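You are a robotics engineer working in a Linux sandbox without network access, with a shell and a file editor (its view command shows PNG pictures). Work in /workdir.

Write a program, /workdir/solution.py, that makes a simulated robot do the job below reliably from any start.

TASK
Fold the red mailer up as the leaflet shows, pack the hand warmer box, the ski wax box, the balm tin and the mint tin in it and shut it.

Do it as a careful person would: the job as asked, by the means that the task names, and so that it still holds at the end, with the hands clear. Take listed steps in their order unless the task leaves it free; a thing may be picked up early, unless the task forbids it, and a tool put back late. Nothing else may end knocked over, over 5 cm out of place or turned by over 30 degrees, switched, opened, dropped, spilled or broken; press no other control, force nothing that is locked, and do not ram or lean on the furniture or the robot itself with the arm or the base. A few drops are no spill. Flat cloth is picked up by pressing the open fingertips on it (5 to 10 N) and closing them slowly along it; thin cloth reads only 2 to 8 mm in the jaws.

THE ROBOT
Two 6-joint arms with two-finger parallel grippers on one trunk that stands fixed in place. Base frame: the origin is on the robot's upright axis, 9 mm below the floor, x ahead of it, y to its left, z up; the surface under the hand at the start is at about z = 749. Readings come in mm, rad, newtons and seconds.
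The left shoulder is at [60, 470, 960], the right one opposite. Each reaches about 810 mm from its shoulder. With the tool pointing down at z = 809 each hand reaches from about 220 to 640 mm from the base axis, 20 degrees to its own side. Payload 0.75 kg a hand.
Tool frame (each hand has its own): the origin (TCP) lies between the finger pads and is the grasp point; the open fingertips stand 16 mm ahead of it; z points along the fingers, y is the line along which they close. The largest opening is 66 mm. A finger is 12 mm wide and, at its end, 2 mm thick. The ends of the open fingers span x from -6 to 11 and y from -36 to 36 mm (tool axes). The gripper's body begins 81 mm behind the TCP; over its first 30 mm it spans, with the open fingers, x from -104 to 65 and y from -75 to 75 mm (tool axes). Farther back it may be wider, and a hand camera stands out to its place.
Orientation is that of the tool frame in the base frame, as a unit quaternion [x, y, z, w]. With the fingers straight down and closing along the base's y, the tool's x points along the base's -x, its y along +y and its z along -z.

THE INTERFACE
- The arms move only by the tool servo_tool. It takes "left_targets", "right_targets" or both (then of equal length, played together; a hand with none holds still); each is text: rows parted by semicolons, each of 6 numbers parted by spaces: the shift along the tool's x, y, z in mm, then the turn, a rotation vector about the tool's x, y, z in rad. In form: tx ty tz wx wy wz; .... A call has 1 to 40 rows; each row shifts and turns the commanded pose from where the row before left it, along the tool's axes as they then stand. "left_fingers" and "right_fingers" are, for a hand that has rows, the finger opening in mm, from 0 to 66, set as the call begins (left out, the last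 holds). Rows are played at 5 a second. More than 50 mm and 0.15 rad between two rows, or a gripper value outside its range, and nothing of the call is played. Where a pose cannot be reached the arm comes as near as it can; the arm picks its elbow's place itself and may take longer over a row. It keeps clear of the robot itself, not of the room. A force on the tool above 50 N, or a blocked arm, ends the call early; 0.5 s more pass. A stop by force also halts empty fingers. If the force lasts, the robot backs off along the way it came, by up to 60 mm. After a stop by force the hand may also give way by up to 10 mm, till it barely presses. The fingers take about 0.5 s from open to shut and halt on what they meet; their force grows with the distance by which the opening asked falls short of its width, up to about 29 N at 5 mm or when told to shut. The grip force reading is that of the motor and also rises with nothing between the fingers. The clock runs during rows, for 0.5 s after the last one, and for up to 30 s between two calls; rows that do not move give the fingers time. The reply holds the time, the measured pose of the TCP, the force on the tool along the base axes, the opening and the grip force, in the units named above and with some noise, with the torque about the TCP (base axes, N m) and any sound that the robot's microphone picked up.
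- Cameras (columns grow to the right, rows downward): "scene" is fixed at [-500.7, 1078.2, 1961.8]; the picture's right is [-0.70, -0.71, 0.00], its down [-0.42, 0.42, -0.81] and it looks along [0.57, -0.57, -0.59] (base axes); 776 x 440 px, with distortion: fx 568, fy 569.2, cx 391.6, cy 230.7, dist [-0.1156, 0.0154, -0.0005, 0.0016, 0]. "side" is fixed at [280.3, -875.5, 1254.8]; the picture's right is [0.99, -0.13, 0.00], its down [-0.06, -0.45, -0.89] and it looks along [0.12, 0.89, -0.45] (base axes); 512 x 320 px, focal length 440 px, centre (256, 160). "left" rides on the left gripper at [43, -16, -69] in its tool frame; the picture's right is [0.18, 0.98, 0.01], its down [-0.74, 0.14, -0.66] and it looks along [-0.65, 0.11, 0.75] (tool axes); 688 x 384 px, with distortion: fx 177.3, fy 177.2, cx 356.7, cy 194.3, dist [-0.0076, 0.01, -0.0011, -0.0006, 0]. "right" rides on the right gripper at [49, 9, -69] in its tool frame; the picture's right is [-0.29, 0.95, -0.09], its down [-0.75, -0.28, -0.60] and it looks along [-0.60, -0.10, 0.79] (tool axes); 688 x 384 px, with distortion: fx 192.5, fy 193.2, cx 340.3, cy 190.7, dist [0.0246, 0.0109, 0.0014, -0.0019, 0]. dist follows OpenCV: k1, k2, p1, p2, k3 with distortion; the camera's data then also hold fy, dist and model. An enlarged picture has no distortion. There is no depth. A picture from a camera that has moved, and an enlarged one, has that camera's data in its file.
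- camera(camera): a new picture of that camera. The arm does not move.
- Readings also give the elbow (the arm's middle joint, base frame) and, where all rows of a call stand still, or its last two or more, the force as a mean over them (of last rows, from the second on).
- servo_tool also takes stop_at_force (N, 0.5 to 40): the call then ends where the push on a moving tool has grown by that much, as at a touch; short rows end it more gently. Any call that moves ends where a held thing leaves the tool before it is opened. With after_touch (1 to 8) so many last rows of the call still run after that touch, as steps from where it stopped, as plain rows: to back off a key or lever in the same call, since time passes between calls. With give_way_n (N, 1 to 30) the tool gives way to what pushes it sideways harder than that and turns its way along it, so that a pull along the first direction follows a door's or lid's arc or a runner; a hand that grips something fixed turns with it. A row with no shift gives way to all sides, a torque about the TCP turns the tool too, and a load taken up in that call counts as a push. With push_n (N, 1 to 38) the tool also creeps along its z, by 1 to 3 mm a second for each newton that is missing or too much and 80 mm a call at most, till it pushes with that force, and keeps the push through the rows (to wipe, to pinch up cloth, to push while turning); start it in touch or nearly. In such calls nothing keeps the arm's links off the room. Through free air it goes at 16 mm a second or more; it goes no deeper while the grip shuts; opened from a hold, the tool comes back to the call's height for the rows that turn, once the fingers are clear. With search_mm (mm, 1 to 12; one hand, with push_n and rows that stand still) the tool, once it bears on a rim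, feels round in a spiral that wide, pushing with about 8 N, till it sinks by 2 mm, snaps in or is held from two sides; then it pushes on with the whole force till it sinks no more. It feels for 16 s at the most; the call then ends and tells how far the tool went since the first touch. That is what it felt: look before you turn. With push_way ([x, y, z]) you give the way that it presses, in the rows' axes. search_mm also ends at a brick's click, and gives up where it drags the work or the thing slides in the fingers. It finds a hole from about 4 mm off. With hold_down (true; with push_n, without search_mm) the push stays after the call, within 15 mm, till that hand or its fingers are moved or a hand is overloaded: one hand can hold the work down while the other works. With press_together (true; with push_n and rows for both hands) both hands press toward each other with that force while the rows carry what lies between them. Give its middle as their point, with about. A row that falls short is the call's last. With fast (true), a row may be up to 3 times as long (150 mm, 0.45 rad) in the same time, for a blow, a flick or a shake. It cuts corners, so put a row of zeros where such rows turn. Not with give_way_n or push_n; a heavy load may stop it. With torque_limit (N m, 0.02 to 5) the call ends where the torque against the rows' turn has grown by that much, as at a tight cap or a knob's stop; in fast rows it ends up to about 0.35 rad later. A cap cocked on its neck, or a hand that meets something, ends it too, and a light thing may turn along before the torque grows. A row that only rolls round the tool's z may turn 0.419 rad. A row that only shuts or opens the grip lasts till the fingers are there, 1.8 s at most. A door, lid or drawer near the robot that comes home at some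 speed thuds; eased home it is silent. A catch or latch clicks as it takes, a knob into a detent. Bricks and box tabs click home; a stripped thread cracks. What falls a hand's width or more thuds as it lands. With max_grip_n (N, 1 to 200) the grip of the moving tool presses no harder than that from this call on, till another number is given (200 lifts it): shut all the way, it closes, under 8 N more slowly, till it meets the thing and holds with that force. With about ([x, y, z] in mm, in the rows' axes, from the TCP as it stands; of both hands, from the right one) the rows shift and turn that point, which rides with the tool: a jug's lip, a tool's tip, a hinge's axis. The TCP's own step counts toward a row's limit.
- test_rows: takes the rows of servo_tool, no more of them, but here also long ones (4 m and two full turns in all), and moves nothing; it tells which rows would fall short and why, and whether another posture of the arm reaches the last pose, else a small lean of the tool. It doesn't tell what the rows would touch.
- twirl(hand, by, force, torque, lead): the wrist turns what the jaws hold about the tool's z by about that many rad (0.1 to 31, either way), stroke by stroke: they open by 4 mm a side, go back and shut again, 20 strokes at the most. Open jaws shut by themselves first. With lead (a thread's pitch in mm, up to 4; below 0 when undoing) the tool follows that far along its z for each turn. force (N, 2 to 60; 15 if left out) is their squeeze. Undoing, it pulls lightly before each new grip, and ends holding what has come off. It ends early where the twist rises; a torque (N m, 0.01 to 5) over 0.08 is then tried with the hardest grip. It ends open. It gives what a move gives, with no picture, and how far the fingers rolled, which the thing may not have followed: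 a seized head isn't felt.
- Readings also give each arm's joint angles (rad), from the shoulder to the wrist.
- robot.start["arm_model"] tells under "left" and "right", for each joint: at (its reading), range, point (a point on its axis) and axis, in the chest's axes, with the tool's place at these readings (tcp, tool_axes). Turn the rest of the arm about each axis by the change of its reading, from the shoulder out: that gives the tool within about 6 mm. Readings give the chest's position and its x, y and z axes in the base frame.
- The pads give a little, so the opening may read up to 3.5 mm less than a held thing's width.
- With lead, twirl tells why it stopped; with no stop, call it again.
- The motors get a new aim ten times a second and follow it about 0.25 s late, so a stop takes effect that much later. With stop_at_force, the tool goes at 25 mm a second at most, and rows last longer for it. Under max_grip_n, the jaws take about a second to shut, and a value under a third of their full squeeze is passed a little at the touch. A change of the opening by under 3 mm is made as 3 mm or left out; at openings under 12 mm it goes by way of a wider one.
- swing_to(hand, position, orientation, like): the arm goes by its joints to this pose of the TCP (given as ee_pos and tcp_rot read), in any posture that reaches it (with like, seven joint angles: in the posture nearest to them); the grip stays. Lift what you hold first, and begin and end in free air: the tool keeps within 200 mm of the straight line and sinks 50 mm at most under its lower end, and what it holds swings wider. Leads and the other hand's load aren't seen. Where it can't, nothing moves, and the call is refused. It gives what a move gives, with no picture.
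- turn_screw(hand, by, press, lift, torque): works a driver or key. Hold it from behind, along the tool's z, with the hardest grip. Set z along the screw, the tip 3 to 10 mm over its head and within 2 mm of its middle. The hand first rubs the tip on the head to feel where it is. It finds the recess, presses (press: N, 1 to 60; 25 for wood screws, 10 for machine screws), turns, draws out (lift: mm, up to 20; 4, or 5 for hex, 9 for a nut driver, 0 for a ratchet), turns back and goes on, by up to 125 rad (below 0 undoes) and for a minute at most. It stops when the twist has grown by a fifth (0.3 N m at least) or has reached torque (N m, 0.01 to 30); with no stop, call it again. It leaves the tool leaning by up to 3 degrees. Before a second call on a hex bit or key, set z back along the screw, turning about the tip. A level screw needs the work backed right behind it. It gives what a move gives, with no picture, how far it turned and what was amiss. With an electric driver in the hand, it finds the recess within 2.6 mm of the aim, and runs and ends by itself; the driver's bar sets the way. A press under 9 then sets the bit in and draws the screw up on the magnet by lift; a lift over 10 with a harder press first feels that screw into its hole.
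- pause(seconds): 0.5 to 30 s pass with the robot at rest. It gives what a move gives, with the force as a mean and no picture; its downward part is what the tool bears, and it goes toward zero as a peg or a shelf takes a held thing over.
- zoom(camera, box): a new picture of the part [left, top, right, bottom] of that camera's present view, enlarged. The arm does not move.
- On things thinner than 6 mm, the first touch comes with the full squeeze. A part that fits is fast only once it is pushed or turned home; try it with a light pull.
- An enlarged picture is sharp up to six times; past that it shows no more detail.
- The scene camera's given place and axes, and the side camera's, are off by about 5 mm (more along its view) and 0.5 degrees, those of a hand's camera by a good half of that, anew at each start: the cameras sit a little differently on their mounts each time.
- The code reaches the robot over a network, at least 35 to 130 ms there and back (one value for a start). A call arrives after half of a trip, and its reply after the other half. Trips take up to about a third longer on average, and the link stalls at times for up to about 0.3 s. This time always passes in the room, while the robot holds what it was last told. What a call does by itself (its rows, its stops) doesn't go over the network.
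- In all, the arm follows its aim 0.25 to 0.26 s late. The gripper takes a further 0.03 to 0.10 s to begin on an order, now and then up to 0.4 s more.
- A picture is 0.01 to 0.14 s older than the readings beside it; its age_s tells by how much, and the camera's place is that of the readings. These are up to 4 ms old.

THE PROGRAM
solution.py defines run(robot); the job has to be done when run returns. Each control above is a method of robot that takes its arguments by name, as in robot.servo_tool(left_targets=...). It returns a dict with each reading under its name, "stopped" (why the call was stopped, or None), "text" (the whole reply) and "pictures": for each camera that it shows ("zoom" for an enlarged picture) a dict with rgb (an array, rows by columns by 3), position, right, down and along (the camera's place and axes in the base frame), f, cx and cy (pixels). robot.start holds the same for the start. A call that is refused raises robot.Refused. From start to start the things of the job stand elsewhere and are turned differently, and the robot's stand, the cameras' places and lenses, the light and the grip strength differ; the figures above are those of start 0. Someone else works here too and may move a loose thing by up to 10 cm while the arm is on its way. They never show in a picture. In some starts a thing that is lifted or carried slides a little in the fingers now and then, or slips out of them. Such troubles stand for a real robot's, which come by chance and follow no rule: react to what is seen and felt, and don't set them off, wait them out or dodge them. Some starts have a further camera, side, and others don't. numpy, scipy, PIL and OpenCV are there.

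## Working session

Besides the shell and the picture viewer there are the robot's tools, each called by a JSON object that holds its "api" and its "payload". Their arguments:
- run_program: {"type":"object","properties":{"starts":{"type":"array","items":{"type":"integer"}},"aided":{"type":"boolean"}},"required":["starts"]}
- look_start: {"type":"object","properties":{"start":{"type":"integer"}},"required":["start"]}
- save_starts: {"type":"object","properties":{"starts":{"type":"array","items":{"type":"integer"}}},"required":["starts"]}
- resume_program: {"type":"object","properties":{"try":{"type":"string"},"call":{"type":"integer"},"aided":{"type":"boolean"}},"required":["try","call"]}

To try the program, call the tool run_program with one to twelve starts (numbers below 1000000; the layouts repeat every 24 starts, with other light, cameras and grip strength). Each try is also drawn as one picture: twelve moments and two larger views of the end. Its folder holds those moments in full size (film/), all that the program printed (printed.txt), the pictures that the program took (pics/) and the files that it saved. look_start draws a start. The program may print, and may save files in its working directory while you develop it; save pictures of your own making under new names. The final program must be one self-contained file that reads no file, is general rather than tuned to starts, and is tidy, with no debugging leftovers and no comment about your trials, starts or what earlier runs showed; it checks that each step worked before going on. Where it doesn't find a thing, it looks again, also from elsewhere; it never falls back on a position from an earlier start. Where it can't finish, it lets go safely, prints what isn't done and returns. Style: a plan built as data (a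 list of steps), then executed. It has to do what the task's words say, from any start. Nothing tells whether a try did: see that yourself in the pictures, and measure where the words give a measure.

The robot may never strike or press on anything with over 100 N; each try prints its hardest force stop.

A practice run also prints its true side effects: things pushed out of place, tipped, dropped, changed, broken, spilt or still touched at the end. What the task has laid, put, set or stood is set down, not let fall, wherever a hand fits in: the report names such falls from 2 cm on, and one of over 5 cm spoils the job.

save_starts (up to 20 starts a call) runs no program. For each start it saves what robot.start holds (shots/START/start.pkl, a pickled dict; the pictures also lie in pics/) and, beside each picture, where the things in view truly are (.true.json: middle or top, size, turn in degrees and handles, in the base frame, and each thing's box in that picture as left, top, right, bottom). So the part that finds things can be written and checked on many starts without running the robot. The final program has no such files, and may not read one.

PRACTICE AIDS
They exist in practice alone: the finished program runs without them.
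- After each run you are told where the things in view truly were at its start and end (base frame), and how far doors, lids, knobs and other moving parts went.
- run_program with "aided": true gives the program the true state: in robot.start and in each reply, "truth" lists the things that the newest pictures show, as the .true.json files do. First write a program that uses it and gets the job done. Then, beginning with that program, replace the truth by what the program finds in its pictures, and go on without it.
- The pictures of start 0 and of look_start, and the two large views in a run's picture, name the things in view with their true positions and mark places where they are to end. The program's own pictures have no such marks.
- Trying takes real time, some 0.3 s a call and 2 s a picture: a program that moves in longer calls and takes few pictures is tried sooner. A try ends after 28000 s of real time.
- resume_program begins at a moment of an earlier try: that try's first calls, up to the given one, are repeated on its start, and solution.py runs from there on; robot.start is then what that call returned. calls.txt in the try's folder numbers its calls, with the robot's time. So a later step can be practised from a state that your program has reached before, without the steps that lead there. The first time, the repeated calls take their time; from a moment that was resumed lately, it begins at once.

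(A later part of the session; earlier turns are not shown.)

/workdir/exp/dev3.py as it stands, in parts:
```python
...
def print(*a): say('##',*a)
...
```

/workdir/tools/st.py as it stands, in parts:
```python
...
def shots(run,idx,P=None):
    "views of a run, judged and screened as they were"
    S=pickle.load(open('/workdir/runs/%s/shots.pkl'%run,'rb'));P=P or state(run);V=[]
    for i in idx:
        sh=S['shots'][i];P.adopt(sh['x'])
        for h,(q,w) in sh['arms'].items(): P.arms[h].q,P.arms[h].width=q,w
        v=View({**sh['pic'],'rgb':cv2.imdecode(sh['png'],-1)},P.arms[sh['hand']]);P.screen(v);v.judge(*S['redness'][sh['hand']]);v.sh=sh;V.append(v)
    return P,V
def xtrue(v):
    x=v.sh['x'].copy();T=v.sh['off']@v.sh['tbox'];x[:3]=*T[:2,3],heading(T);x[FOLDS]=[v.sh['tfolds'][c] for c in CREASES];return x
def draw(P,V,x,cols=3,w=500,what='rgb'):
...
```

```bash
cd /workdir && cat src/45_sight.py src/65_packer.py src/55_mover.py
```

```text
# ---------------------------------------------------------------- finding the mailer and the arms' errors
# All unknowns stand in one vector (mm and degrees): the mailer's x, y and turn, the table's height, the creases,
# and for each arm its joints' zeros, its shoulder's place and its camera's seat.

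PLACE, TABLE, FOLDS = slice(0, 3), 3, slice(4, 20)
ERRORS = {"left": slice(20, 35), "right": slice(35, 50)}
ERROR_SPREAD = vec(2, 0.6, 0.6, 3, 3, 3, 2, 2.5, 2, 3.5, 3.5, 4.5, 0.3, 0.3, 0.3)
WOBBLE = vec(0.35, 0.35, 0.35, 0.001, 0.001, 0.001)       # of a hand's camera from picture to picture, mm and rad
PLATFORM = block((-200, 170), (-650, 650), (770, 835))
LABEL = block((-68, 68), (118, 195), (0,))


@functools.lru_cache(maxsize=64)
def stacked_panel_poses(angles):
    return np.array(list(panel_poses(dict(zip(CREASES, angles))).values()))


def blank_cover(points, margin=2):
    """Which 2-D points of the mailer frame the flat blank covers."""
    return np.max([inside_by(panel[3], points) for panel in PANELS.values()], 0) > -margin


class Sight(Rig):
    """Looks at the mailer with the hands' cameras and fits its outline."""

    def __init__(self, robot):
        super().__init__(robot)
        self.errors = np.zeros(30)
        self.redness = {}            # for each hand's camera: of the table and of the card
        self.latest = {hand: View(robot.start["pictures"][hand], self.arms[hand]) for hand in HANDS}
        self.seen = None             # the unknowns as they were last made out
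        self.fast = set()            # the creases that a tab has locked
        self.lost = False            # whether the last look failed
        self.screens = []            # corners of things against which the mailer cannot be made out
        self.contents = []           # for each thing that is packed, points on it in the mailer's frame

    def placed(self, x, y, yaw):
        return pose(turn(EZ, yaw), (x, y, self.table))

    def unknowns(self):
        return np.r_[self.box[:2, 3], heading(self.box), self.table, [self.folds[c] for c in CREASES], self.errors]

    def adopt(self, x):
        self.table, self.errors = x[TABLE], x[20:].copy()
        self.box, self.folds = self.placed(*x[PLACE]), dict(zip(CREASES, x[FOLDS]))
        for hand, arm in self.arms.items():
            arm.zero, arm.shift = np.radians(x[ERRORS[hand]][:6]), x[ERRORS[hand]][6:9]

    def camera(self, view, x=None):
        e = (self.unknowns() if x is None else x)[ERRORS[view.hand]]
        return (pose(p=e[6:9]) @ forward(view.hand, view.q + np.radians(e[:6])) @ view.mount
                @ pose(rot(np.radians(e[12:])), e[9:12]))

    def seen_poses(self, view, x, camera=None):
        """The panels' poses in the frame of the camera."""
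        camera = self.camera(view, x) if camera is None else camera
        return inv(camera) @ pose(turn(EZ, x[2]), x[[0, 1, TABLE]]) @ stacked_panel_poses(tuple(x[FOLDS]))

    def find_blank(self, pictures):
        """The rough place of the flat blank: where its shape best matches the red in all pictures, seen from above."""
        cell = 8.0
        ground = np.dstack(np.mgrid[-150:1050:cell, -750:750:cell])
        patch = np.dstack(np.mgrid[-320:321:cell, -320:321:cell])
        maps = []
        for name, picture in pictures.items():
            view = View(picture)
            pixels = view.pixels(apply(inv(view.given), np.dstack([ground, ground[..., 0] * 0 + self.table])))
            redness, lit = view.sample(view.redness, pixels), view.sample(view.rgb, pixels)[..., 0] > 70
            if lit.sum() > 200:
                level = (np.percentile(redness[lit], 40) + max(1.1, np.percentile(redness[lit], 98))) / 2
                maps.append((np.clip((redness - level) * 5, -1, 1) * lit, 9 if name in HANDS else 3))
        best = (0, None)
        for yaw in range(-180, 180, 4):
            shape = blank_cover(patch @ turn(EZ, yaw)[:2, :2]).astype(np.float32)
            score = sum(cv2.GaussianBlur(cv2.dilate(cv2.filter2D(m.astype(np.float32), -1, shape),
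                                                    np.ones((slack, slack))), (0, 0), 1) for m, slack in maps)
            at = np.unravel_index(np.argmax(score), ground.shape[:2])
            best = max(best, (np.max(score) / shape.sum(), (*ground[at], yaw)), key=lambda found: found[0])
        if best[0] < 0.3:
            raise Trouble("the flat mailer is not in sight")
        self.box = self.placed(*best[1])

    def screen(self, view, margin=4, opening=None):
        """Mark in a view what the robot and other things cover."""
        inward, other = inv(self.camera(view)), self.arms[OTHER[view.hand]]
        arm = self.arms[view.hand]
        for corners in hand_hulls(opening or arm.width)[:3]:
            view.hide(apply(inward @ arm.true_pose(view.q), corners), margin)
        joints = [T[:3, 3] for T in links(other.hand, other.q + other.zero)]
        cube = block(*[(-38, 38)] * 3)
        bodies = [apply(other.true_pose(), corners) for corners in hand_hulls(other.width)] + [PLATFORM]
        bodies += [apply(self.box, points) for points in self.contents] + self.screens
        bodies += [np.vstack([cube + joints[a], cube + joints[b]]) for a, b in ((1, 2), (2, 4))]
        lid = self.box @ panel_poses(self.folds)["lid"]
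        if inv(inward @ lid)[2, 3] < 0:
            bodies.append(apply(lid, LABEL))
        for corners in bodies:
            view.hide(apply(inward, corners))

    def photograph(self, hand, margin=4):
        view = self.latest[hand] = View(self.robot.camera(camera=hand)["pictures"][hand], self.arms[hand])
        self.screen(view, margin)
        if hand in self.redness:
            view.judge(*self.redness[hand])
        return view

    def outlooks(self, hand, target, count, gap, distances=(220, 430), slant=62):
        """Views toward a point that this hand can reach, as yet without a picture."""
        arm, points, found = self.arms[hand], np.vstack([self.card_points()[::3], self.things]), []
        for _ in range(100 * count):
            tilt, around, roll, up = self.random.uniform((0, 0, 0, 8), (slant, 360, 360, 34))
            R = turn(EZ, around) @ turn(EY, 180 - tilt) @ turn(EZ, roll)
            T = pose(R, target - R[:, 2] * self.random.uniform(*distances)) @ pose(turn(EY, up))
            room, q = arm.postures([T @ pose(p=-self.latest[hand].mount[:3, 3])])[self.random.integers(2)]
            if room > 8 and self.clearance(hand, q, 66, points) > gap:
                view = copy.copy(self.latest[hand])
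                view.q, view.clear = q, np.ones_like(view.clear)
                self.screen(view, opening=66)
                found.append(view)
                if len(found) == count:
                    break
        return found

    def visit(self, hand, outlooks, worth, margin=4):
        """Take a picture from the outlook that is worth the most."""
        arm = self.arms[hand]
        for view in sorted(outlooks, key=lambda view: 0.12 * np.abs(view.q - arm.q).sum() - worth(view))[:4]:
            try:
                self.travel(hand, view.q, 66)
            except NoWay:
                continue
            self.wait()
            return self.photograph(hand, margin)
        raise NoWay("the %s hand finds no place to look from" % hand)

    def equations(self, view, x, free, reach=None):
        """Normal equations for the free unknowns from the edges in one view (with no reach: those to be expected),
        and how many edge points agree with x and how many were looked for."""
        camera = self.camera(view, x)
        poses = self.seen_poses(view, x, camera)
        panel, points, pixels, outward = view.contour(poses)
        if len(pixels) < 5:
            return np.zeros((len(free), len(free))), np.zeros(len(free)), 0, 0
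        local = carried(poses[panel], points)
        moved = [carried(self.seen_poses(view, x + 0.01 * (np.arange(len(x)) == k), camera if k < 20 else None)[panel],
                         points) for k in free]
        moved += [apply(pose(rot(e[3:]), e[:3]), local) for e in np.diag(WOBBLE * 0.01)]
        slopes = ((view.pixels(np.array(moved)) - pixels) * outward).sum(-1).T * 100
        slopes = np.c_[slopes, np.full(len(slopes), 0.3)]
        offset = view.edges(pixels, outward, reach) if reach else np.zeros(len(pixels))
        grain = 0.6 + 0.6 * view.focal[0] / local[:, 2]
        weight = np.nan_to_num(1 / (1 + (offset / (0.3 * (reach or 1))) ** 2)) / (grain + 0.1 * (reach or 2)) ** 2
        H, b = (slopes.T * weight) @ slopes, (slopes.T * weight) @ np.nan_to_num(offset)
        n = len(free)
        share = H[:n, n:] @ np.linalg.inv(H[n:, n:] + np.eye(7))
        sides = view.sample(view.evidence, pixels[:, None] + outward[:, None] * [[-2], [2]]) if reach else 0
        wrong = (sides * vec(-1, 1) > 0.5).any(-1)
        return H[:n, :n] - share @ H[n:, :n], b[:n] - share @ b[n:], (np.abs(offset) < 1.5 * grain).sum(), wrong.sum()

    def fit(self, views, x, expected, spread, reaches=(6, 4, 3, 2, 2)):
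        """Fit the unknowns to the edges: the unknowns, how well the free ones are known, and the share of the
        outline that agrees."""
        free, x = np.flatnonzero(spread), x.copy()
        for reach in reaches:
            H, b, right, wrong = map(sum, zip(*(self.equations(view, x, free, reach) for view in views)))
            trust = 1 / (spread[free] ** 2 + 0.3 * (x - expected)[free] ** 2)
            H = H + np.diag(trust)
            x[free] += np.linalg.solve(H, b - trust * (x - expected)[free])
            x[FOLDS] = np.clip(x[FOLDS], -25, 110)
        return x, H, right / (right + wrong + 5)

    def search(self, views, x, expected, spread, rounds):
        """A random search for the unknowns that make the silhouettes cover the most red: their score and they."""
        free = np.flatnonzero(spread)
        odds = np.sqrt(spread[free]) / np.sqrt(spread[free]).sum()
        cameras = [self.camera(view, x) for view in views]
        areas = [(2 * np.linalg.norm(C[:3, 3] - self.box[:3, 3]) / v.focal[0]) ** 2 for v, C in zip(views, cameras)]

        def score(y):
            covered = sum(area * np.vdot(view.coarse, view.silhouette(
                self.seen_poses(view, y, camera if free[-1] < 20 else None), 0.5).astype(np.float32))
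                for view, camera, area in zip(views, cameras, areas))
            return covered - 150 * len(views) * np.log1p(((y - expected)[free] / spread[free]) ** 2).sum()

        best = score(x)
        for _ in range(rounds):
            y, picks = x.copy(), self.random.choice(free, self.random.integers(1, 4), p=odds)
            y[picks] += self.random.normal(size=len(picks)) * spread[picks] * 10 ** self.random.uniform(-1.2, 0.5)
            if CHILD.get(picks[0]) in free and self.random.uniform() < 0.4:
                y[CHILD[picks[0]]] -= (y - x)[picks[0]] * self.random.uniform(0.5, 2)
            y[FOLDS] = np.clip(y[FOLDS], -25, 110)
            merit = score(y)
            if merit > best:
                best, x = merit, y
        return best, x

    def gain(self, view, x, free, known):
        return np.linalg.slogdet(known + self.equations(view, x, free)[0])[1]

    def learn_colours(self, views, x, slack):
        """Measure the redness of the table and of the card, slack pixels to either side of the expected outline."""
        table, card = [], []
        for view in views:
            mask = view.silhouette(self.seen_poses(view, x))
            depth = cv2.distanceTransform(mask, cv2.DIST_L2, 3) - cv2.distanceTransform(1 - mask, cv2.DIST_L2, 3)
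            usable = (view.clear > 0) & (view.rgb[..., 0] > 55)
            card += list(view.redness[usable & (depth > slack / 2)])
            table += list(view.redness[usable & (depth < -slack) & (depth > -slack - 25)])
        if min(len(card), len(table)) < 100 or np.percentile(card, 60) < np.median(table) + 0.25:
            raise Trouble("the mailer is not where it was first seen")
        self.redness[views[0].hand] = np.median(table), np.percentile(card, 60)
        for view in views:
            view.judge(*self.redness[view.hand])

    def calibrate(self, count=11):
        """Find the arms' errors, the table's height and the blank's place from pictures of the blank from all round."""
        expected, views, hands = self.unknowns(), [], sorted(HANDS, key=lambda hand: -SIDE[hand] * self.box[1, 3])
        x, spread = expected.copy(), np.r_[20, 20, 3, 8, np.zeros(46)]
        for hand in hands:
            self.withdraw(OTHER[hand])
            spread[ERRORS[hand]] = ERROR_SPREAD
            free, own = np.flatnonzero(spread), []
            known = np.diag(spread[free] ** -2.0) + sum(self.equations(view, x, free)[0] for view in views)
            rough = np.r_[spread[:3] * (not views), np.zeros(47)]
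            rough[ERRORS[hand]][[0, 3, 4, 5]] = 3
            for k in range(count):
                outlooks = self.outlooks(hand, apply(self.box, (0, 60, 0)), 25, 90 if k < 2 else 40)
                own.append(self.visit(hand, outlooks, lambda view: self.gain(view, x, free, known), 12))
                self.learn_colours(own, x, 5 if k else 25)
                if k < 3:
                    x = self.search(own, x, expected, rough, 700)[1]
                x, known, agreed = self.fit(views[::3] + own, x, expected, spread, (12, 8, 5, 3, 2)[3 * (k > 4):])
                self.adopt(x)
            views += own
        x, known, agreed = self.fit(views, x, expected, spread, (4, 2, 2))
        if agreed < 0.8:
            raise Trouble("the pictures of the flat mailer do not agree")
        self.adopt(x)
        self.seen = x
        return views

    def glance(self, hand):
        """Check from where a hand is that the mailer still lies as it did."""
        self.wait()
        view = self.photograph(hand)
        inside = cv2.erode(view.silhouette(self.seen_poses(view, self.unknowns())), np.ones((11, 11))) * view.clear > 0
        if (view.evidence[inside] < -0.5).sum() > 0.3 * (inside.sum() + 500):
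            raise Trouble("the mailer has been moved")

    def look(self, first, *changed):
        """Find where the mailer lies and how it is folded now. first: the hand that looks first; changed:
        the creases that were worked on."""
        expected, self.lost = self.unknowns(), True
        spread = np.r_[12, 12, 6, 0, [0 if c in self.fast else 15 if c in changed else 4 if abs(self.folds[c]) > 4 else 1
                                      for c in CREASES], np.zeros(30)]
        free, x, before, views = np.flatnonzero(spread), expected, np.where(spread, self.seen, expected), []
        known = np.diag(spread[free] ** -2.0)
        for k in range(7):
            hand = (first, OTHER[first])[k // 2 % 2]
            try:
                self.withdraw(OTHER[hand])
                outlooks = self.outlooks(hand, self.card_points().mean(0), 20, 45 + 10 * k, (240 + 20 * k, 430))
                views.append(self.visit(hand, outlooks, lambda view: self.gain(view, x, free, known)))
            except NoWay:
                continue
            starts = [x, before] + [expected + (before - expected) * self.random.uniform()
                                    + self.random.normal(size=50) * spread * (1 + k * (np.arange(50) < 3))
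                                    for _ in range(5 * (k > 1))]
            x = max((self.search(views, start, expected, spread, 800) for start in starts), key=lambda a: a[0])[1]
            x, known, agreed = self.fit(views, x, expected, spread)
            doubt = np.sqrt(np.diag(np.linalg.inv(known)))[:3]
            if agreed > 0.8:
                self.adopt(x)
                if len(views) > 1 and doubt.max() < 0.5 + 0.1 * k and agreed > 0.95 - 0.025 * k:
                    self.seen, self.lost = x, False
                    return
        raise Trouble("the mailer's shape cannot be made out")


CHILD = {4 + CREASES.index(PANELS[name][0]): 4 + k for k, name in reversed(list(enumerate(CREASES)))
         if PANELS[name][0] != "floor"}
# ---------------------------------------------------------------- packing and shutting

ON_WALL = tool_at((-89, 0, 61.5), (-0.8, 0, 1), EX)
HOLDING_DOWN = Way("left", [raised(backed(ON_WALL, 30), 10), raised(ON_WALL, 5), ON_WALL], 0)


class Packer(Folder):
    """The moves that fill the tray and shut its lid."""

    def in_the_way(self):
        return [good for good in self.goods
                if good.seat is None and np.abs(apply(good.pose, good.points())[:, 1]).min() < WORK_WIDTH]

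    def clear_table(self):
        for good in sorted(self.in_the_way(), key=lambda good: -abs(good.pose[1, 3])):
            self.spot(good)
            try:
                self.park(good)
            except NoWay:
                continue

    def pack(self, good, side, under=None):
        """Lay a thing in one half of the tray, lengthwise from front to back."""
        z = CARD + (Good.height if under else 0)
        x = under.seat[0, 3] if under else side * (53.5 - good.size[0] / 2)
        seat, high = pose(p=(x, 2, z)), 72 - z
        self.fast |= {"front", "back"}
        self.spot(good)
        hand = HANDS[int(good.pose[1, 3] < 0)]
        route = [pose(p=(-SIDE[hand] * 190, -25, 72)), pose(p=(x, -10, 72)), raised(seat, high), seat]
        self.arrange(lambda: [[Way(hand, [grasp(T, 21) for T in route], 60, rolls=ROLLS[:1])]])
        ways = self.carrying_ways(good, [self.box @ T for T in route], (22, 27), rolls=ROLLS[:1])
        self.mind_things(but=good)
        if not self.rate(ways, BASE)[1]:
            return self.park(good)
        self.carry(good, ways)
        good.pose, good.seat = None, seat
        self.contents.append(apply(seat, good.points()))
        self.mind_things()
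        self.look(hand)

    def wing_pinching(self, side, *keys):
        return Pinch(WORKER[side], self.folds, "wing" + TAG[side], (side * 114, 172), 90 - side * 55, {}, *keys,
                     rolls=[ROLLS[side < 0]])

    def fold_flaps(self):
        """Fold the tuck flap and the lid's wings in, each while the other hand holds a wing."""
        right, left = (self.wing_pinching(side, {"wing" + TAG[side]: 112}, {"wing" + TAG[side]: 60}) for side in (1, -1))
        tuck = Pinch("left", self.folds, "tuck", (-58, 240), 158, {}, {"tuck": 116}, {"tuck": 64})
        self.arrange(lambda: [[right], [left], [tuck]])
        self.pinch(right)
        if self.folds["tuck"] < 40:
            self.fold(tuck, first=False)
        self.pinch(left, first=False)
        self.lead_on(left)
        self.lead_on(right)
        for hand in HANDS:
            self.let_go(hand)
        self.look("right", "tuck", "wing+", "wing-")

    def is_tucked(self):
        return self.folds["lid"] > 64 and self.folds["lid"] + self.folds["tuck"] > 155

    def closing(self):
        """A way to shut the lid with one fingertip on it and one on the tuck flap; its note holds, for each pose, the
        lid's angle and the opening."""
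        def astride(lid, tuck, out=35, opening=None, slope=None):
            folds = {**self.folds, "lid": max(lid, self.folds["lid"] - 1), "tuck": tuck}
            on_tuck, on_lid = outside_point(folds, "tuck", (5, 208.5 + out)), outside_point(folds, "lid", (5, 175.5))
            across = unit(on_tuck - on_lid) if slope is None else turn(EX, slope) @ -EY
            opening = opening or np.linalg.norm(on_tuck - on_lid)
            return tool_at(on_lid + across * opening / 2, np.cross(across, EX) + 0.35 * EX, across), (lid, opening)

        tuck = max(50, self.folds["tuck"])
        folding = (43, tuck), (44, tuck + 12), (45, 90), (47, 105), (51, 122), (59, 123), (65, 118), (72, 107, 27)
        lowering = (74, 90, 35, 66, 20), (82, 90, 35, 66, 8), (90, 90, 35, 66, 0)
        poses, note = zip(*(astride(*key) for key in folding * (not self.is_tucked()) + lowering))
        return Way("right", [backed(poses[0], 35), *poses], note[0][1], note=note)

    def hold_down(self):
        self.begin([HOLDING_DOWN])
        self.work({"left": HOLDING_DOWN.poses[1:]}, step=5)
        self.work({"left": HOLDING_DOWN.poses[2:]}, push=(0, 0, -18))

    def tuck_wings(self):
        """Lower the lid with its wings held in, till the side walls keep them. The left hand goes on holding it."""
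        def poked(folds, off=0):
            return tool_at(outside_point(folds, "wing+", (118, 174), 2.5 + off), (0.8, 0, 0.6), EY)

        def choices():
            keys = {}, {"wing-": 96, "wing+": 110}, {"lid": 43}, {"wing-": 92, "wing+": 90}
            pins = [Pinch("left", self.folds, "wing-", (-121, 177), toward, *keys, rolls=ROLLS[1:]) for toward in (122, 126, 130)]
            between = sum(pins[0].stages, [])
            pokes = [poked({**self.folds, "wing+": self.folds["wing+"] - 15}, 12), *map(poked, between), poked(between[-1], 40)]
            return [pins, [Way("right", pokes, 0, rolls=ROLLS[:1])], [self.closing()], [HOLDING_DOWN]]

        pin, poke, *_ = self.arrange(choices)
        self.pinch(pin, 22)
        self.begin([poke])
        self.work({"left": pin.poses[2:-1], "right": poke.poses[1:-1]}, step=6, loose=True)
        self.work({"right": poke.poses[-1:]}, loose=True)
        self.folds.update(pin.folds)

    def reopen(self):
        """Bend a half shut lid right back, so that it stays open and its tuck flap can be swung in anew."""
        keys = {}, {"lid": -14, "tuck": 52}, {"lid": -2}
        way, _ = self.arrange(lambda: [[Pinch("right", self.folds, "tuck", (60, 238), toward, *keys)
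                                        for toward in (10, -5, -20)], [HOLDING_DOWN]])
        self.pinch(way)
        self.hold_down()
        self.lead_on(way, [0])
        self.work({"left": [HOLDING_DOWN.poses[1], pose(p=(-45, -35, 15)) @ ON_WALL]}, step=8)
        self.let_go("right")
        self.folds.update({"wing+": 60, "wing-": 60})
        self.look("right", "lid", "tuck", "wing+", "wing-")

    def shut(self):
        """Bend the tuck flap in behind the front wall and press the lid down."""
        is_open = self.folds["lid"] < 30
        if is_open:
            self.tuck_wings()
        elif self.is_tucked():
            self.withdraw("left")
        else:
            return self.reopen()
        close = self.begin([self.closing()])
        self.work({"right": close.poses[1:2]}, step=6)
        if is_open:
            self.let_go("left", 12, 25)
            self.move({"left": [pose(p=self.box[:3, :3] @ (-50, 0, 20)) @ self.arms["left"].true_pose()]})
        self.hold_down()
        press = 0
        for T, (lid, opening) in zip(close.poses[1:], close.note):
            press = self.bear_down("right", T, press, 8 * (lid > 55), opening=opening, step=6, loose=True, max_grip_n=15)
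        self.work({"right": [close.poses[-1]] * 2}, push=(0, 0, -8))
        self.folds.update({"lid": 90, "tuck": 90})
        self.work({"left": HOLDING_DOWN.poses[::-1]}, step=8)
        self.wait(SETTING)
        self.work({"right": [raised(close.poses[-1], 60)]})
        self.look("right", "lid", "tuck", "wing+", "wing-")

    def release(self):
        """Open each hand that is at work and draw it back."""
        for hand, arm in self.arms.items():
            around = np.vstack([self.card_points(), self.things])
            if self.clearance(hand, arm.q, arm.width, around) < 15:
                with contextlib.suppress(Trouble):
                    self.swing(hand, arm.q)
                    self.grip(hand, min(66, arm.width + 18))
                T = arm.true_pose()
                for away in (backed(T, 60), raised(backed(T, 35), 25), raised(T, 50), backed(T, 25)):
                    with contextlib.suppress(Trouble):
                        self.swing(hand, arm.q)
                        self.move({hand: [away]}, step=10, loose=True)
                        break

    def recover(self):
        """After a move has failed: let go and see how things stand."""
        if self.unsure is not None:
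            self.release()
            self.mind_things()
            with contextlib.suppress(Trouble):
                self.look("right", *CREASES)
# ---------------------------------------------------------------- moving the goods

WORK_WIDTH = 330                     # the table is kept bare this far to either side of the robot's middle
BASE = np.eye(4)


def grasp(place, lean, tilt=0):
    """Fingers on both long sides of a thing that lies at this pose, the wrist leaning toward its near end."""
    R = turn(EY, tilt)
    return place @ tool_at((0, 0, 7 + abs(tilt) / 6), R @ turn(EX, lean) @ EZ, R @ EX)


class Mover(Surveyor):
    """Carries the goods."""

    def carrying_ways(self, good, route, leans, tilts=(0,), rolls=ROLLS):
        """Ways to pick a thing up and to take it through the poses of a route."""
        around, ways = self.card_points(), []
        lift = route[0][2, 3] - good.pose[2, 3]
        for angle, lean, tilt in itertools.product(range(0, 360, 30 if good.round else 180), leans, tilts):
            start = grasp(good.pose @ pose(turn(EZ, angle)), lean, tilt)
            poses = [raised(start, 45), start, raised(start, lift)] + [grasp(T, lean) for T in route]
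            ways += [Way(hand, poses, min(66, good.size[0] + 16), [around] * (len(poses) - 1) + [NOTHING], rolls=rolls)
                     for hand in HANDS if SIDE[hand] * good.pose[1, 3] > -150]
        return ways

    def carry(self, good, ways):
        """Pick a thing up and set it down by the best of these ways."""
        self.mind_things(but=good)
        way = self.begin(ways, frame=BASE)
        hand, arm = way.hand, self.arms[way.hand]
        above, start, *route, end = way.poses @ self.rolls[hand]
        self.move({hand: [start]}, step=8)
        self.grip(hand, 0, 9)
        if abs(arm.width - good.size[0] + 1) > 6:
            raise Trouble("the fingers missed the " + good.name)
        try:
            self.move({hand: route + [raised(end, 10)]}, step=14)
        except Trouble:
            self.swing(hand, arm.q)
            self.move({hand: [route[0], start]}, step=10)
            raise
        if arm.width < good.size[0] - 8:
            raise Trouble("the %s slipped out" % good.name)
        self.move({hand: [end]}, step=3)
        self.grip(hand, min(66, arm.width + 7))
        self.move({hand: [route[-1]]})

    def park(self, good):
        """Set a thing down out of the way, on its own side of the table."""
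        self.mind_things(but=good)
        taken = cKDTree(np.vstack([self.things, self.card_points()]) * (1, 1, 0))
        spots = block(range(240, 621, 20), np.sign(good.pose[1, 3]) * np.arange(WORK_WIDTH + 40, 500, 20), (0,))

        def is_free(place):
            points = apply(place, good.points())
            return min(self.on_table(points), *self.unsure.query(points)[0], *taken.query(points * (1, 1, 0))[0]) > 28

        spots = sorted(spots, key=lambda at: abs(abs(at[1]) - 410) + 0.3 * abs(at[0] - 400))
        places = list(filter(is_free, (self.placed(x, y, -90) for x, y, _ in spots)))[:12]
        for tilts, place in itertools.product(((0,), (12, -12)), places):
            ways = self.carrying_ways(good, [raised(place, 40), place], (0, 21, 35, 45), tilts)
            if self.rate(ways, BASE, 0.1)[1]:
                self.carry(good, ways)
                good.pose = place
                self.mind_things()
                return
        raise NoWay("there is no way to set the %s aside" % good.name)
```

```bash
cd /workdir && cat exp/dev3.py; cat w.sh l.sh t.sh tools/st.py tools/rl.py tools/res.sh
```

```text
import pickle,traceback,time,sys
np.set_printoptions(precision=1,suppress=True,linewidth=200)
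NAMES={'front wall':'front','back wall':'back','lid':'lid','tuck flap':'tuck'}
for a,b in (('left','-'),('right','+')):
    for c,d in (('outer wall','outer'),('wall top','top'),('inner wall','inner'),('front ear','front ear'),('back ear','back ear'),('lid wing','wing')): NAMES[a+' '+c]=d+b
def short(k): return k.replace('front ear','fe').replace('back ear','be').replace('outer','o').replace('inner','i').replace('top','t').replace('wing','w').replace('front','F').replace('back','B')
LOG=open('log.txt','w',buffering=1)
def say(*a): LOG.write(' '.join(map(str,a))+'\n')
def print(*a): say('##',*a)
SHOWN={};STOP_AFTER=3;STOP_AT=None;STATE=None;STATES=None
class Stop(Exception): pass
class Count:
    def __init__(s,r): s.r=r;s.n=0;s.start=r.start;s.Refused=r.Refused
    def __getattr__(s,k):
        def f(**a): s.n+=1;return getattr(s.r,k)(**a)
        return f
Plain=Packer
class Packer(Plain):
    def __init__(s,robot):
        global P;P=s
        s.tfolds=dict.fromkeys(CREASES,0.);s.titems={};s.tbox=None;s.shots=[];s.off=np.eye(4);s.troubles=0;s.states={};s.m=None
        super().__init__(Count(robot))
        if STATE: s.restore(pickle.loads(STATE))
        s.take(robot.start)
    def state(s):
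        d={k:v for k,v in s.__dict__.items() if k not in ('robot','arms','latest','shots','goods','states','last','heard','unsure')}
        d['goods']=[g.__dict__ for g in s.goods];d['unsure']=s.unsure.data[::2].astype(np.float32) if s.unsure else None;d['arms']={h:a.__dict__ for h,a in s.arms.items()};d['n']=s.robot.n
        return pickle.dumps(d)
    def restore(s,d):
        for g,v in zip(s.goods,d.pop('goods')): g.__dict__.update(v)
        for h,v in d.pop('arms').items(): s.arms[h].__dict__.update(v)
        s.robot.n=d.pop('n')+2;s.__dict__.update(d);s.contents=[apply(g.seat,g.points()) for g in s.goods if g.seat is not None];s.unsure=cKDTree(s.unsure);s.screens=s.screens or [s.stand[[1,16,494,509]]] if len(s.stand) else []
    def take(s,r):
        super().take(r);s.t=r.get('time_s',0);s.fresh=set();s.last=r;s.truth(r)
        ex=[l for l in r['text'].split('\n') if not l.startswith(('left_','right_','time_s','chest','left joints','right joints','stops so'))]
        if ex: say('  TEXT',str(ex).replace('; the commanded pose is now the measured one','')[:160])
    def truth(s,r):
        for t in r.get('truth',[]):
            if t['name']=='red mailer': s.tbox=pose(turn(EZ,t['yaw']),(*t['centre'][:2],t['centre'][2]-1.4));s.m=(t['centre'],t['yaw'],t['tilt'])
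            elif 'now' in t: s.tfolds[NAMES[t['name'][11:]]]=t['now'];s.fresh.add(NAMES[t['name'][11:]])
            elif 'centre' in t:
                o=s.titems.get(t['name'],t);s.titems[t['name']]=t
                if np.abs(vec(*o['centre'])-t['centre']).max()>2: say('  moved',t['name'],t['centre'],t['yaw'],t.get('tilt'),'in box',apply(inv(s.tbox),t['centre']))
    def photograph(s,hand,margin=4):
        r=s.robot.camera(camera=hand);pic=r['pictures'][hand];s.truth(r)
        s.shots.append(dict(hand=hand,pic={**pic,'rgb':None},n=s.robot.n,arms={h:(a.q,a.width) for h,a in s.arms.items()},t=s.t,tbox=s.tbox,tfolds=dict(s.tfolds),fresh=set(s.fresh),x=s.unknowns(),items=dict(s.titems),off=s.off,why=[f.name for f in traceback.extract_stack()][-6:]))
        s.shots[-1]['png']=cv2.imencode('.png',np.asarray(pic['rgb']))[1]
        view=s.latest[hand]=View(pic,s.arms[hand]);s.screen(view,margin)
        if hand in s.redness: view.judge(*s.redness[hand])
        return view
    def calibrate(s):
        v=super().calibrate()
        if s.m: s.off=s.box@inv(s.tbox);say('# cal',s.box[:3,3]-s.tbox[:3,3])
        return v
    def err(s,least=0):
        if not s.m: return ''
        D=inv(s.off@s.tbox)@s.box;return ('d%d,%d,%d'%tuple(np.round([*D[:2,3],heading(D)])) if np.abs([*D[:2,3],heading(D)]).max()>=least else '')+(' tilt%d'%s.m[2] if s.m[2]>1 else '')
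    def look(s,h,*c):
        n=len(s.shots);who=sys._getframe(1).f_code.co_name;t0=time.process_time();x0=s.unknowns()
        try: super().look(h,*c)
        finally:
            for sh in s.shots[n:]: sh['look']=(n,c,x0)
            fr=set().union(*[sh['fresh'] for sh in s.shots[n:]])
            say('# %s c%d t%d v%d:%d cpu%d'%(who,s.robot.n,s.t,n,len(s.shots)-n,time.process_time()-t0),'(%.0f %.0f %.0f)'%tuple(s.unknowns()[:3]),s.err(),' '.join('%s=%.0f'%(short(k),v)+('/%.0f'%s.tfolds[k] if k in fr and abs(v-s.tfolds[k])>3 else '') for k,v in s.folds.items() if (k in c and len(c)<16) or (k in fr and abs(v-s.tfolds[k])>5) or abs(v-x0[4+CREASES.index(k)])>5))
        s.states[s.robot.n]=s.state()
        if STOP_AT and STOP_AT(s): raise Stop()
    def glance(s,h):
        try: super().glance(h)
        finally: say('   glance v%d'%(len(s.shots)-1))
    def spot(s,g):
        n=len(s.shots);super().spot(g);t=s.titems.get(g.name)
        if t: say(' spot',g.name,len(s.shots)-n,g.pose[:2,3]-apply(s.off,t['centre'])[:2],g.size-t['size'][1::-1],'%.0f'%((heading(g.pose)-t['yaw'])%180-90))
    def play(s,aims,*a,**k):
        try: super().play(aims,*a,**k)
        finally:
            f=sys._getframe(1)
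            while f.f_code.co_name in ('move','work','grip','bear_down'): f=f.f_back
            if f.f_code.co_name not in ('look','travel','spot','look_round'):
                s.line(f.f_code.co_name,aims)
    def line(s,name,hands):
        ch={k:v for k,v in s.tfolds.items() if abs(v-SHOWN.get(k,0))>=1.5};SHOWN.update(ch)
        say('  ',name[:5],'c%d'%s.robot.n,*['%s %d,%d,%d w%.1f'%(h[0],*np.round(tip_of(inv(s.box)@a.true_pose())-tip_of(inv(s.box)@a.true_pose(a.aim))),a.width) for h in hands for a in [s.arms[h]]],s.err(3),' '.join('%s=%.0f'%(short(k),v) for k,v in ch.items()));SHOWN['name']=name
    def recover(s):
        e=sys.exc_info()[1];say('## at',[(f.name,f.lineno) for f in traceback.extract_tb(e.__traceback__)][1:],'c%d'%s.robot.n)
        s.troubles+=1
        if s.troubles>=STOP_AFTER: raise Stop()
        super().recover()
plain_run=run
def run(robot):
    global STATE
    if STATES: STATE=min(STATES,key=lambda d:abs(pickle.loads(d)['t']-robot.start['time_s']))
    if STATE: robot.start['pictures']={h:robot.camera(camera=h)['pictures'][h] for h in HANDS};d=pickle.loads(STATE)['arms'];[robot.start.setdefault(h+k,v) for h in HANDS for k,v in (('_joint angles',np.insert(d[h]['q']*vec(*[-SIDE[h],1,1,-SIDE[h],1,-SIDE[h]]),2,0)),('_gripper_width',66),('_force',[0,0,0]))]
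    try: plain_run(robot)
    except Stop: say('## stop')
    except Exception as e: say('## CRASH',traceback.format_exc()[-900:])
    pickle.dump(dict(shots=P.shots,x=P.unknowns(),redness=P.redness,start=robot.start),open('shots.pkl','wb'));pickle.dump(P.states,open('states.pkl','wb'))
# w.sh RUN START [from-call] : compact log
cd /workdir; for s in $2; do echo == $s; grep -v '^   carry\|^ spot\|  moved\|^   let_g\|^   relea\|glance' runs/$1_start$s/log.txt | grep -v "${4:-zzzz}" | awk -v c=${3:-0} '{ if (match($0,/ c[0-9]+/) && substr($0,RSTART+2,RLENGTH-2)+0>=c) p=1; if (p||c==0) print }' | sed 's/\[ */[/g; s/  */ /g; s/-0\([ )]\)/0\1/g' | cut -c1-200; done
# l.sh RUN "STARTS" [n]: the last n looks and troubles of each start
cd /workdir; for s in $2; do echo "== $s"; grep '^#' runs/$1_start$s/log.txt | tail -n ${3:-99} | sed 's/^# //; s/ cpu[0-9]*//; s/ v[0-9]*:2 / /; s/raise_//; s/While trying to //; s/ d-\?[0-2],-\?[0-2],-\?[01]\b//' | tr -d "'" | cut -c1-150; done
# t.sh < script : run an offline script with tools/st.py loaded
cd /workdir; export OMP_NUM_THREADS=1 OPENBLAS_NUM_THREADS=1; f=$(mktemp /tmp/tXXXX.py); (echo "exec(open('/workdir/tools/st.py').read())"; cat) > $f; timeout 560 python3 -u $f "$@"
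"from st import *; P=state('062_start3',649)  -> offline Packer with the saved state (src as it is now)"
import glob,pickle,types,sys
exec(''.join(open(f).read()+'\n\n' for f in sorted(glob.glob('/workdir/src/*.py'))),globals())
np.set_printoptions(precision=1,suppress=True,linewidth=200)
def state(run,call=None):
    D=pickle.load(open('/workdir/runs/%s/states.pkl'%run,'rb'));d=pickle.loads(D[max(k for k in D if call is None or k<=call)])
    st=pickle.load(open('/workdir/runs/%s/shots.pkl'%run,'rb'))['start']
    P=Packer(types.SimpleNamespace(start=st))
    for g,v in zip(P.goods,d.pop('goods')): g.__dict__.update(v)
    for h,v in d.pop('arms').items(): P.arms[h].__dict__.update(v)
    P.__dict__.update(d);P.unsure=cKDTree(P.unsure)
    if len(P.stand) and not P.screens: P.screens=[P.stand[[1,16,494,509]]]
    return P
class Got(Exception): pass
def parts(P,f,*a):
    "the ways that a move hands to arrange"
    def grab(ch): raise Got(ch())
    P.arrange=grab
    try: f(*a)
    except Got as g: return g.args[0]
    finally: del P.arrange
def why(P,way,box=None):
    box=P.box if box is None else box;arm=P.arms[way.hand]
    for r,roll in enumerate(way.rolls):
        for room,q in arm.postures(box@way.dense@roll):
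            if room<-25: continue
            path=arm.follow(box@way.poses@roll,q)[0]
            print(' ',way.hand,'roll',r,'room %.0f'%room,'gaps',[round(P.clearance(way.hand,at,way.opening,np.vstack([apply(box,s),P.things]),False,False)) for at,s in zip(path,way.scenes)])
def limits(P,way,box=None):
    "which limit is the tightest along a way"
    box=P.box if box is None else box;arm=P.arms[way.hand];out=[]
    for r,roll in enumerate(way.rolls):
        for room,q in arm.postures(box@way.dense@roll):
            if room<-30: continue
            L=[]
            for k,T in enumerate(box@way.dense@roll):
                q,spare=arm.readings_for(T,q);m=np.degrees(np.minimum(q-JOINT_LOW,JOINT_HIGH-q))
                L+=[((spare-3)/1.5,'reach',k),(m.min(),'j%d'%m.argmin(),k),(math.degrees(abs(q[4]))*1.2-6,'sing',k),(2*arm.off_platform(q),'plat',k)]
            b={}
            for v,n,k in sorted(L): b.setdefault(n,(v,k))
            out.append('r%d '%r+' '.join('%s %.0f@%d'%(n,*v) for n,v in list(b.items())[:3]))
    return way.hand[0]+' n%d '%len(way.dense)+' | '.join(out)
def shots(run,idx,P=None):
    "views of a run, judged and screened as they were"
    S=pickle.load(open('/workdir/runs/%s/shots.pkl'%run,'rb'));P=P or state(run);V=[]
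    for i in idx:
        sh=S['shots'][i];P.adopt(sh['x'])
        for h,(q,w) in sh['arms'].items(): P.arms[h].q,P.arms[h].width=q,w
        v=View({**sh['pic'],'rgb':cv2.imdecode(sh['png'],-1)},P.arms[sh['hand']]);P.screen(v);v.judge(*S['redness'][sh['hand']]);v.sh=sh;V.append(v)
    return P,V
def xtrue(v):
    x=v.sh['x'].copy();T=v.sh['off']@v.sh['tbox'];x[:3]=*T[:2,3],heading(T);x[FOLDS]=[v.sh['tfolds'][c] for c in CREASES];return x
def draw(P,V,x,cols=3,w=500,what='rgb'):
    ims=[]
    for v in V:
        poses=P.seen_poses(v,x);_,_,px,out=v.contour(poses);m=v.silhouette(poses);ys,xs=np.nonzero(m)
        im=(v.rgb*(0.5+0.5*v.clear[...,None]) if what=='rgb' else np.dstack([v.evidence*127+128]*3)).astype(np.uint8);im=cv2.resize(im,None,fx=4,fy=4,interpolation=cv2.INTER_CUBIC)
        if len(px):
            wrong=(v.sample(v.evidence,px[:,None]+out[:,None]*[[-2],[2]])*vec(-1,1)>0.5).any(-1);off=v.edges(px,out,2)
            for p,wr,o in zip(px,wrong,off): cv2.circle(im,tuple(((p+.5)*4).astype(int).tolist()),2,(0,0,255) if wr else (0,255,0) if abs(o)<1.5 else (255,255,0),-1)
        c=int(xs.min()+xs.max())*2,int(ys.min()+ys.max())*2;r=int(max(np.ptp(xs),np.ptp(ys)*4/3))*2+50
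        im=cv2.getRectSubPix(im,(2*r,r*3//2),c);ims.append(cv2.resize(im,(w,w*3//4),interpolation=cv2.INTER_AREA))
    ims+=[ims[0]*0]*(-len(ims)%cols);cv2.imwrite('/tmp/m.png',np.vstack([np.hstack(ims[i:i+cols]) for i in range(0,len(ims),cols)])[...,::-1])
def gaps(way,folds,skip=()):
    "nearest panels along a way, per roll"
    ps=panel_poses(folds)
    for r,roll in enumerate(way.rolls):
        L=sorted((hand_gap(T@roll,way.opening,apply(ps[n],CARD_POINTS[n])).min()-1.4,n,k) for k,T in enumerate(way.poses) for n in PANELS if n not in skip);b={}
        for v,n,k in L: b.setdefault(n,(v,k))
        print('  roll',r,', '.join('%s %.0f@%d'%(n,*v) for n,v in list(b.items())[:4]))
def bestplace(P,ps,n=1500,c=(420,-40,-100),s=(40,70,20)):
    "the placement with the most joint room"
    def m(at,least):
        w=99
        for ways in ps:
            if w>least: w=min(w,max(r for way in ways for roll in way.rolls for r,_ in P.arms[way.hand].postures(P.placed(*at)@way.dense@roll,least)))
        return w
    b=(-60,vec(*c));rng=np.random.default_rng(0)
    for k in range(n):
        at=rng.normal(c,s) if k<n/2 else rng.normal(b[1],vec(*s)/6);v=m(at,b[0])
        if v>b[0]: b=(v,at)
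    return b
"replay recorded looks: rl.py RUN_startN ..."
exec(open('/workdir/tools/st.py').read())
import time
def short(k): return k.replace('front ear','fe').replace('back ear','be').replace('outer','o').replace('inner','i').replace('top','t').replace('wing','w').replace('front','F').replace('back','B')
class Out(Exception): pass
def looks(run):
    S=pickle.load(open('/workdir/runs/%s/shots.pkl'%run,'rb'))['shots'];G={}
    for i,sh in enumerate(S):
        if 'look' in sh: G.setdefault(sh['look'][0],[]).append(i)
    D={k:pickle.loads(v) for k,v in pickle.load(open('/workdir/runs/%s/states.pkl'%run,'rb')).items()}
    for n,idx in G.items():
        c=S[idx[-1]]['n'];P=state(run,min([k for k in D if k>=c] or [c]));prev=[k for k in D if k<S[idx[0]]['n']]
        P.contents=[apply(g.seat,g.points()) for g in P.goods if g.seat is not None]
        if P.contents: P.fast|={'front','back'}
        P,V=shots(run,idx,P);_,ch,x0=V[0].sh['look'];xt=xtrue(V[-1]);x0=x0.copy();P.seen=D[max(prev)]['seen'].copy() if prev else x0.copy()
        for k,cr in enumerate(CREASES):
            if cr in P.fast: x0[4+k]=90
            elif 'wing' in cr and x0[4+k]>100: x0[4+k]=P.seen[4+k]=90
        yield n,P,V,ch,x0,xt
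if __name__=='__main__':
  for run in sys.argv[1:]:
    out=[]
    for n,P,V,ch,x0,xt in looks(run):
        P.adopt(x0);it=iter(V);used=[]
        def visit(*a):
            v=next(it,None)
            if v is None: raise Out()
            used.append(v);return v
        P.visit=visit;P.withdraw=lambda h:None;P.outlooks=lambda *a:[];fit=P.fit;A=[]
        P.fit=lambda *a,**k:(lambda r:(A.append(r[2]),r)[1])(fit(*a,**k))
        try: P.look('left',*ch);ok=''
        except (Out,Trouble): ok='!%.2f'%A[-1]
        x=P.unknowns();fr=set().union(*[v.sh['fresh'] for v in V]);d=(x-xt)[:3];d[2]=(d[2]+180)%360-180
        out.append('%s%d:%d/%d%s%s%s'%(V[0].sh['why'][-5][:3],n,len(used),len(V),ok,' d%s'%np.round(d) if abs(d).max()>3 else '',''.join(' %s=%.0f/%.0f'%(short(c),x[4+k],xt[4+k]) for k,c in enumerate(CREASES) if c in fr and c not in P.fast and abs(x-xt)[4+k]>4)))
    print(run,'; '.join(out))
# res.sh RUN_startN CALL [RUN_startN CALL ...]: build a solution that resumes from the states saved at those calls (picked by time)
cd /workdir; python3 -c "
import pickle,sys;a=sys.argv[1:];print('STATES=%r'%[pickle.load(open('runs/%s/states.pkl'%r,'rb'))[int(c)] for r,c in zip(a[::2],a[1::2])])" "$@" > /tmp/s.py; ./mk.sh exp/dev3.py /tmp/s.py /tmp/o.py
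```

```bash
cd /workdir && ./w.sh 068 "16" 0 | cut -c1-150 | head -120
```

```text
== 16
# cal [3.4 3.2 -0.2]
 crank c150 r 0,0,1 w65.9 
 crank c151 r 0,-2,0 w65.9 
 crank c152 r 0,-1,0 w65.7 
 crank c153 r -3,-1,0 w60.7 
 crank c154 r 0,-1,0 w54.0 fe+=54
 crank c155 r 0,0,0 w65.7 fe+=23
 crank c156 r 0,0,0 w65.7 
# crank c162 t258 v38:2 cpu1 (319 -28 -65) d-1,0,0 fe+=24
 pinch c168 r 0,0,0 w25.8 
 pinch c169 r 0,-1,0 w1.9 fe+=49
 lead_ c170 r -1,0,0 w1.9 d-67,-85,4 
# shift c180 t284 v41:2 cpu1 (421 -58 -70) d0,0,0 fe+=26
 pinch c186 r 0,0,0 w25.8 d7,-9,0 fe+=7
 pinch c187 r 0,1,1 w0.0 d14,-13,2 fe+=18
## While trying to fold the front wall up: the fingers missed the card.
## at [('raise_front', 1572), ('lift_wall', 1559), ('lead_by_ear', 1547), ('fold', 1404), ('pinch', 1388)] c187
# recover c199 t311 v44:2 cpu1 (428 -43 -72) d1,-1,0 fe+=18
 pinch c205 r 1,0,2 w25.2 
 pinch c206 r 0,1,2 w1.9 d4,3,-2 fe+=49
 lead_ c207 r -1,1,2 w1.9 d-8,7,-2 
# shift c216 t332 v47:2 cpu1 (422 -50 -72) d0,0,0 fe+=26
 pinch c221 r 0,-1,0 w25.8 
 pinch c222 r 0,0,0 w1.9 fe+=49
 lead_ c223 r 0,0,1 w1.9 d-4,-5,0 
# shift c233 t355 v50:2 cpu1 (427 -51 -73) d0,0,-1 fe+=26
 pinch c239 r -1,0,0 w25.8 d8,-9,-1 fe+=8
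 pinch c240 r 0,0,1 w0.0 d11,-11,0 fe+=18
## While trying to fold the front wall up: the fingers missed the card.
## at [('raise_front', 1572), ('lift_wall', 1559), ('lead_by_ear', 1547), ('fold', 1404), ('pinch', 1388)] c240
# recover c253 t384 v53:2 cpu1 (433 -36 -74) d0,-1,0 fe+=18
 pinch c259 r 2,1,2 w25.6 
 pinch c260 r 0,2,2 w1.9 fe+=49
 lead_ c261 r 0,3,2 w1.9 d-14,13,-3 
# shift c271 t406 v56:2 cpu1 (422 -51 -73) d0,0,0 fe+=26
 pinch c277 r 1,0,0 w25.8 
 pinch c278 r 0,-1,1 w1.9 fe+=49
 lead_ c279 r 0,-1,1 w1.9 d1,-20,4 
# shift c288 t429 v59:2 cpu1 (441 -42 -77) d0,0,0 fe+=26
 pinch c294 r -1,0,0 w25.8 d8,-8,0 fe+=6
 pinch c295 r -1,1,1 w0.0 d13,-11,1 fe+=18
## While trying to fold the front wall up: the fingers missed the card.
## at [('raise_front', 1572), ('lift_wall', 1559), ('lead_by_ear', 1547), ('fold', 1404), ('pinch', 1388)] c295
## stop
```

```bash
cd /workdir && ./t.sh <<'E'
P,V=shots('068_start3',range(140,146))
x=xtrue(V[-1]);print(x[:20]);print(V[-1].sh['x'][:20])
draw(P,V,V[-1].sh['x'],cols=3,w=500)
E
```

```text
[405.7 -19.4 -99.3 750.8  89.5  89.7  -0.8  58.   89.6  81.7  97.5  89.4  89.4  55.8  89.5  94.8  84.5  89.4  89.4  56.1]
[ 411.9  -22.4 -101.   750.8   90.2   88.3    1.3   57.6   90.    90.    90.    90.    90.    60.    90.    90.    90.    90.    90.    56.9]
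```

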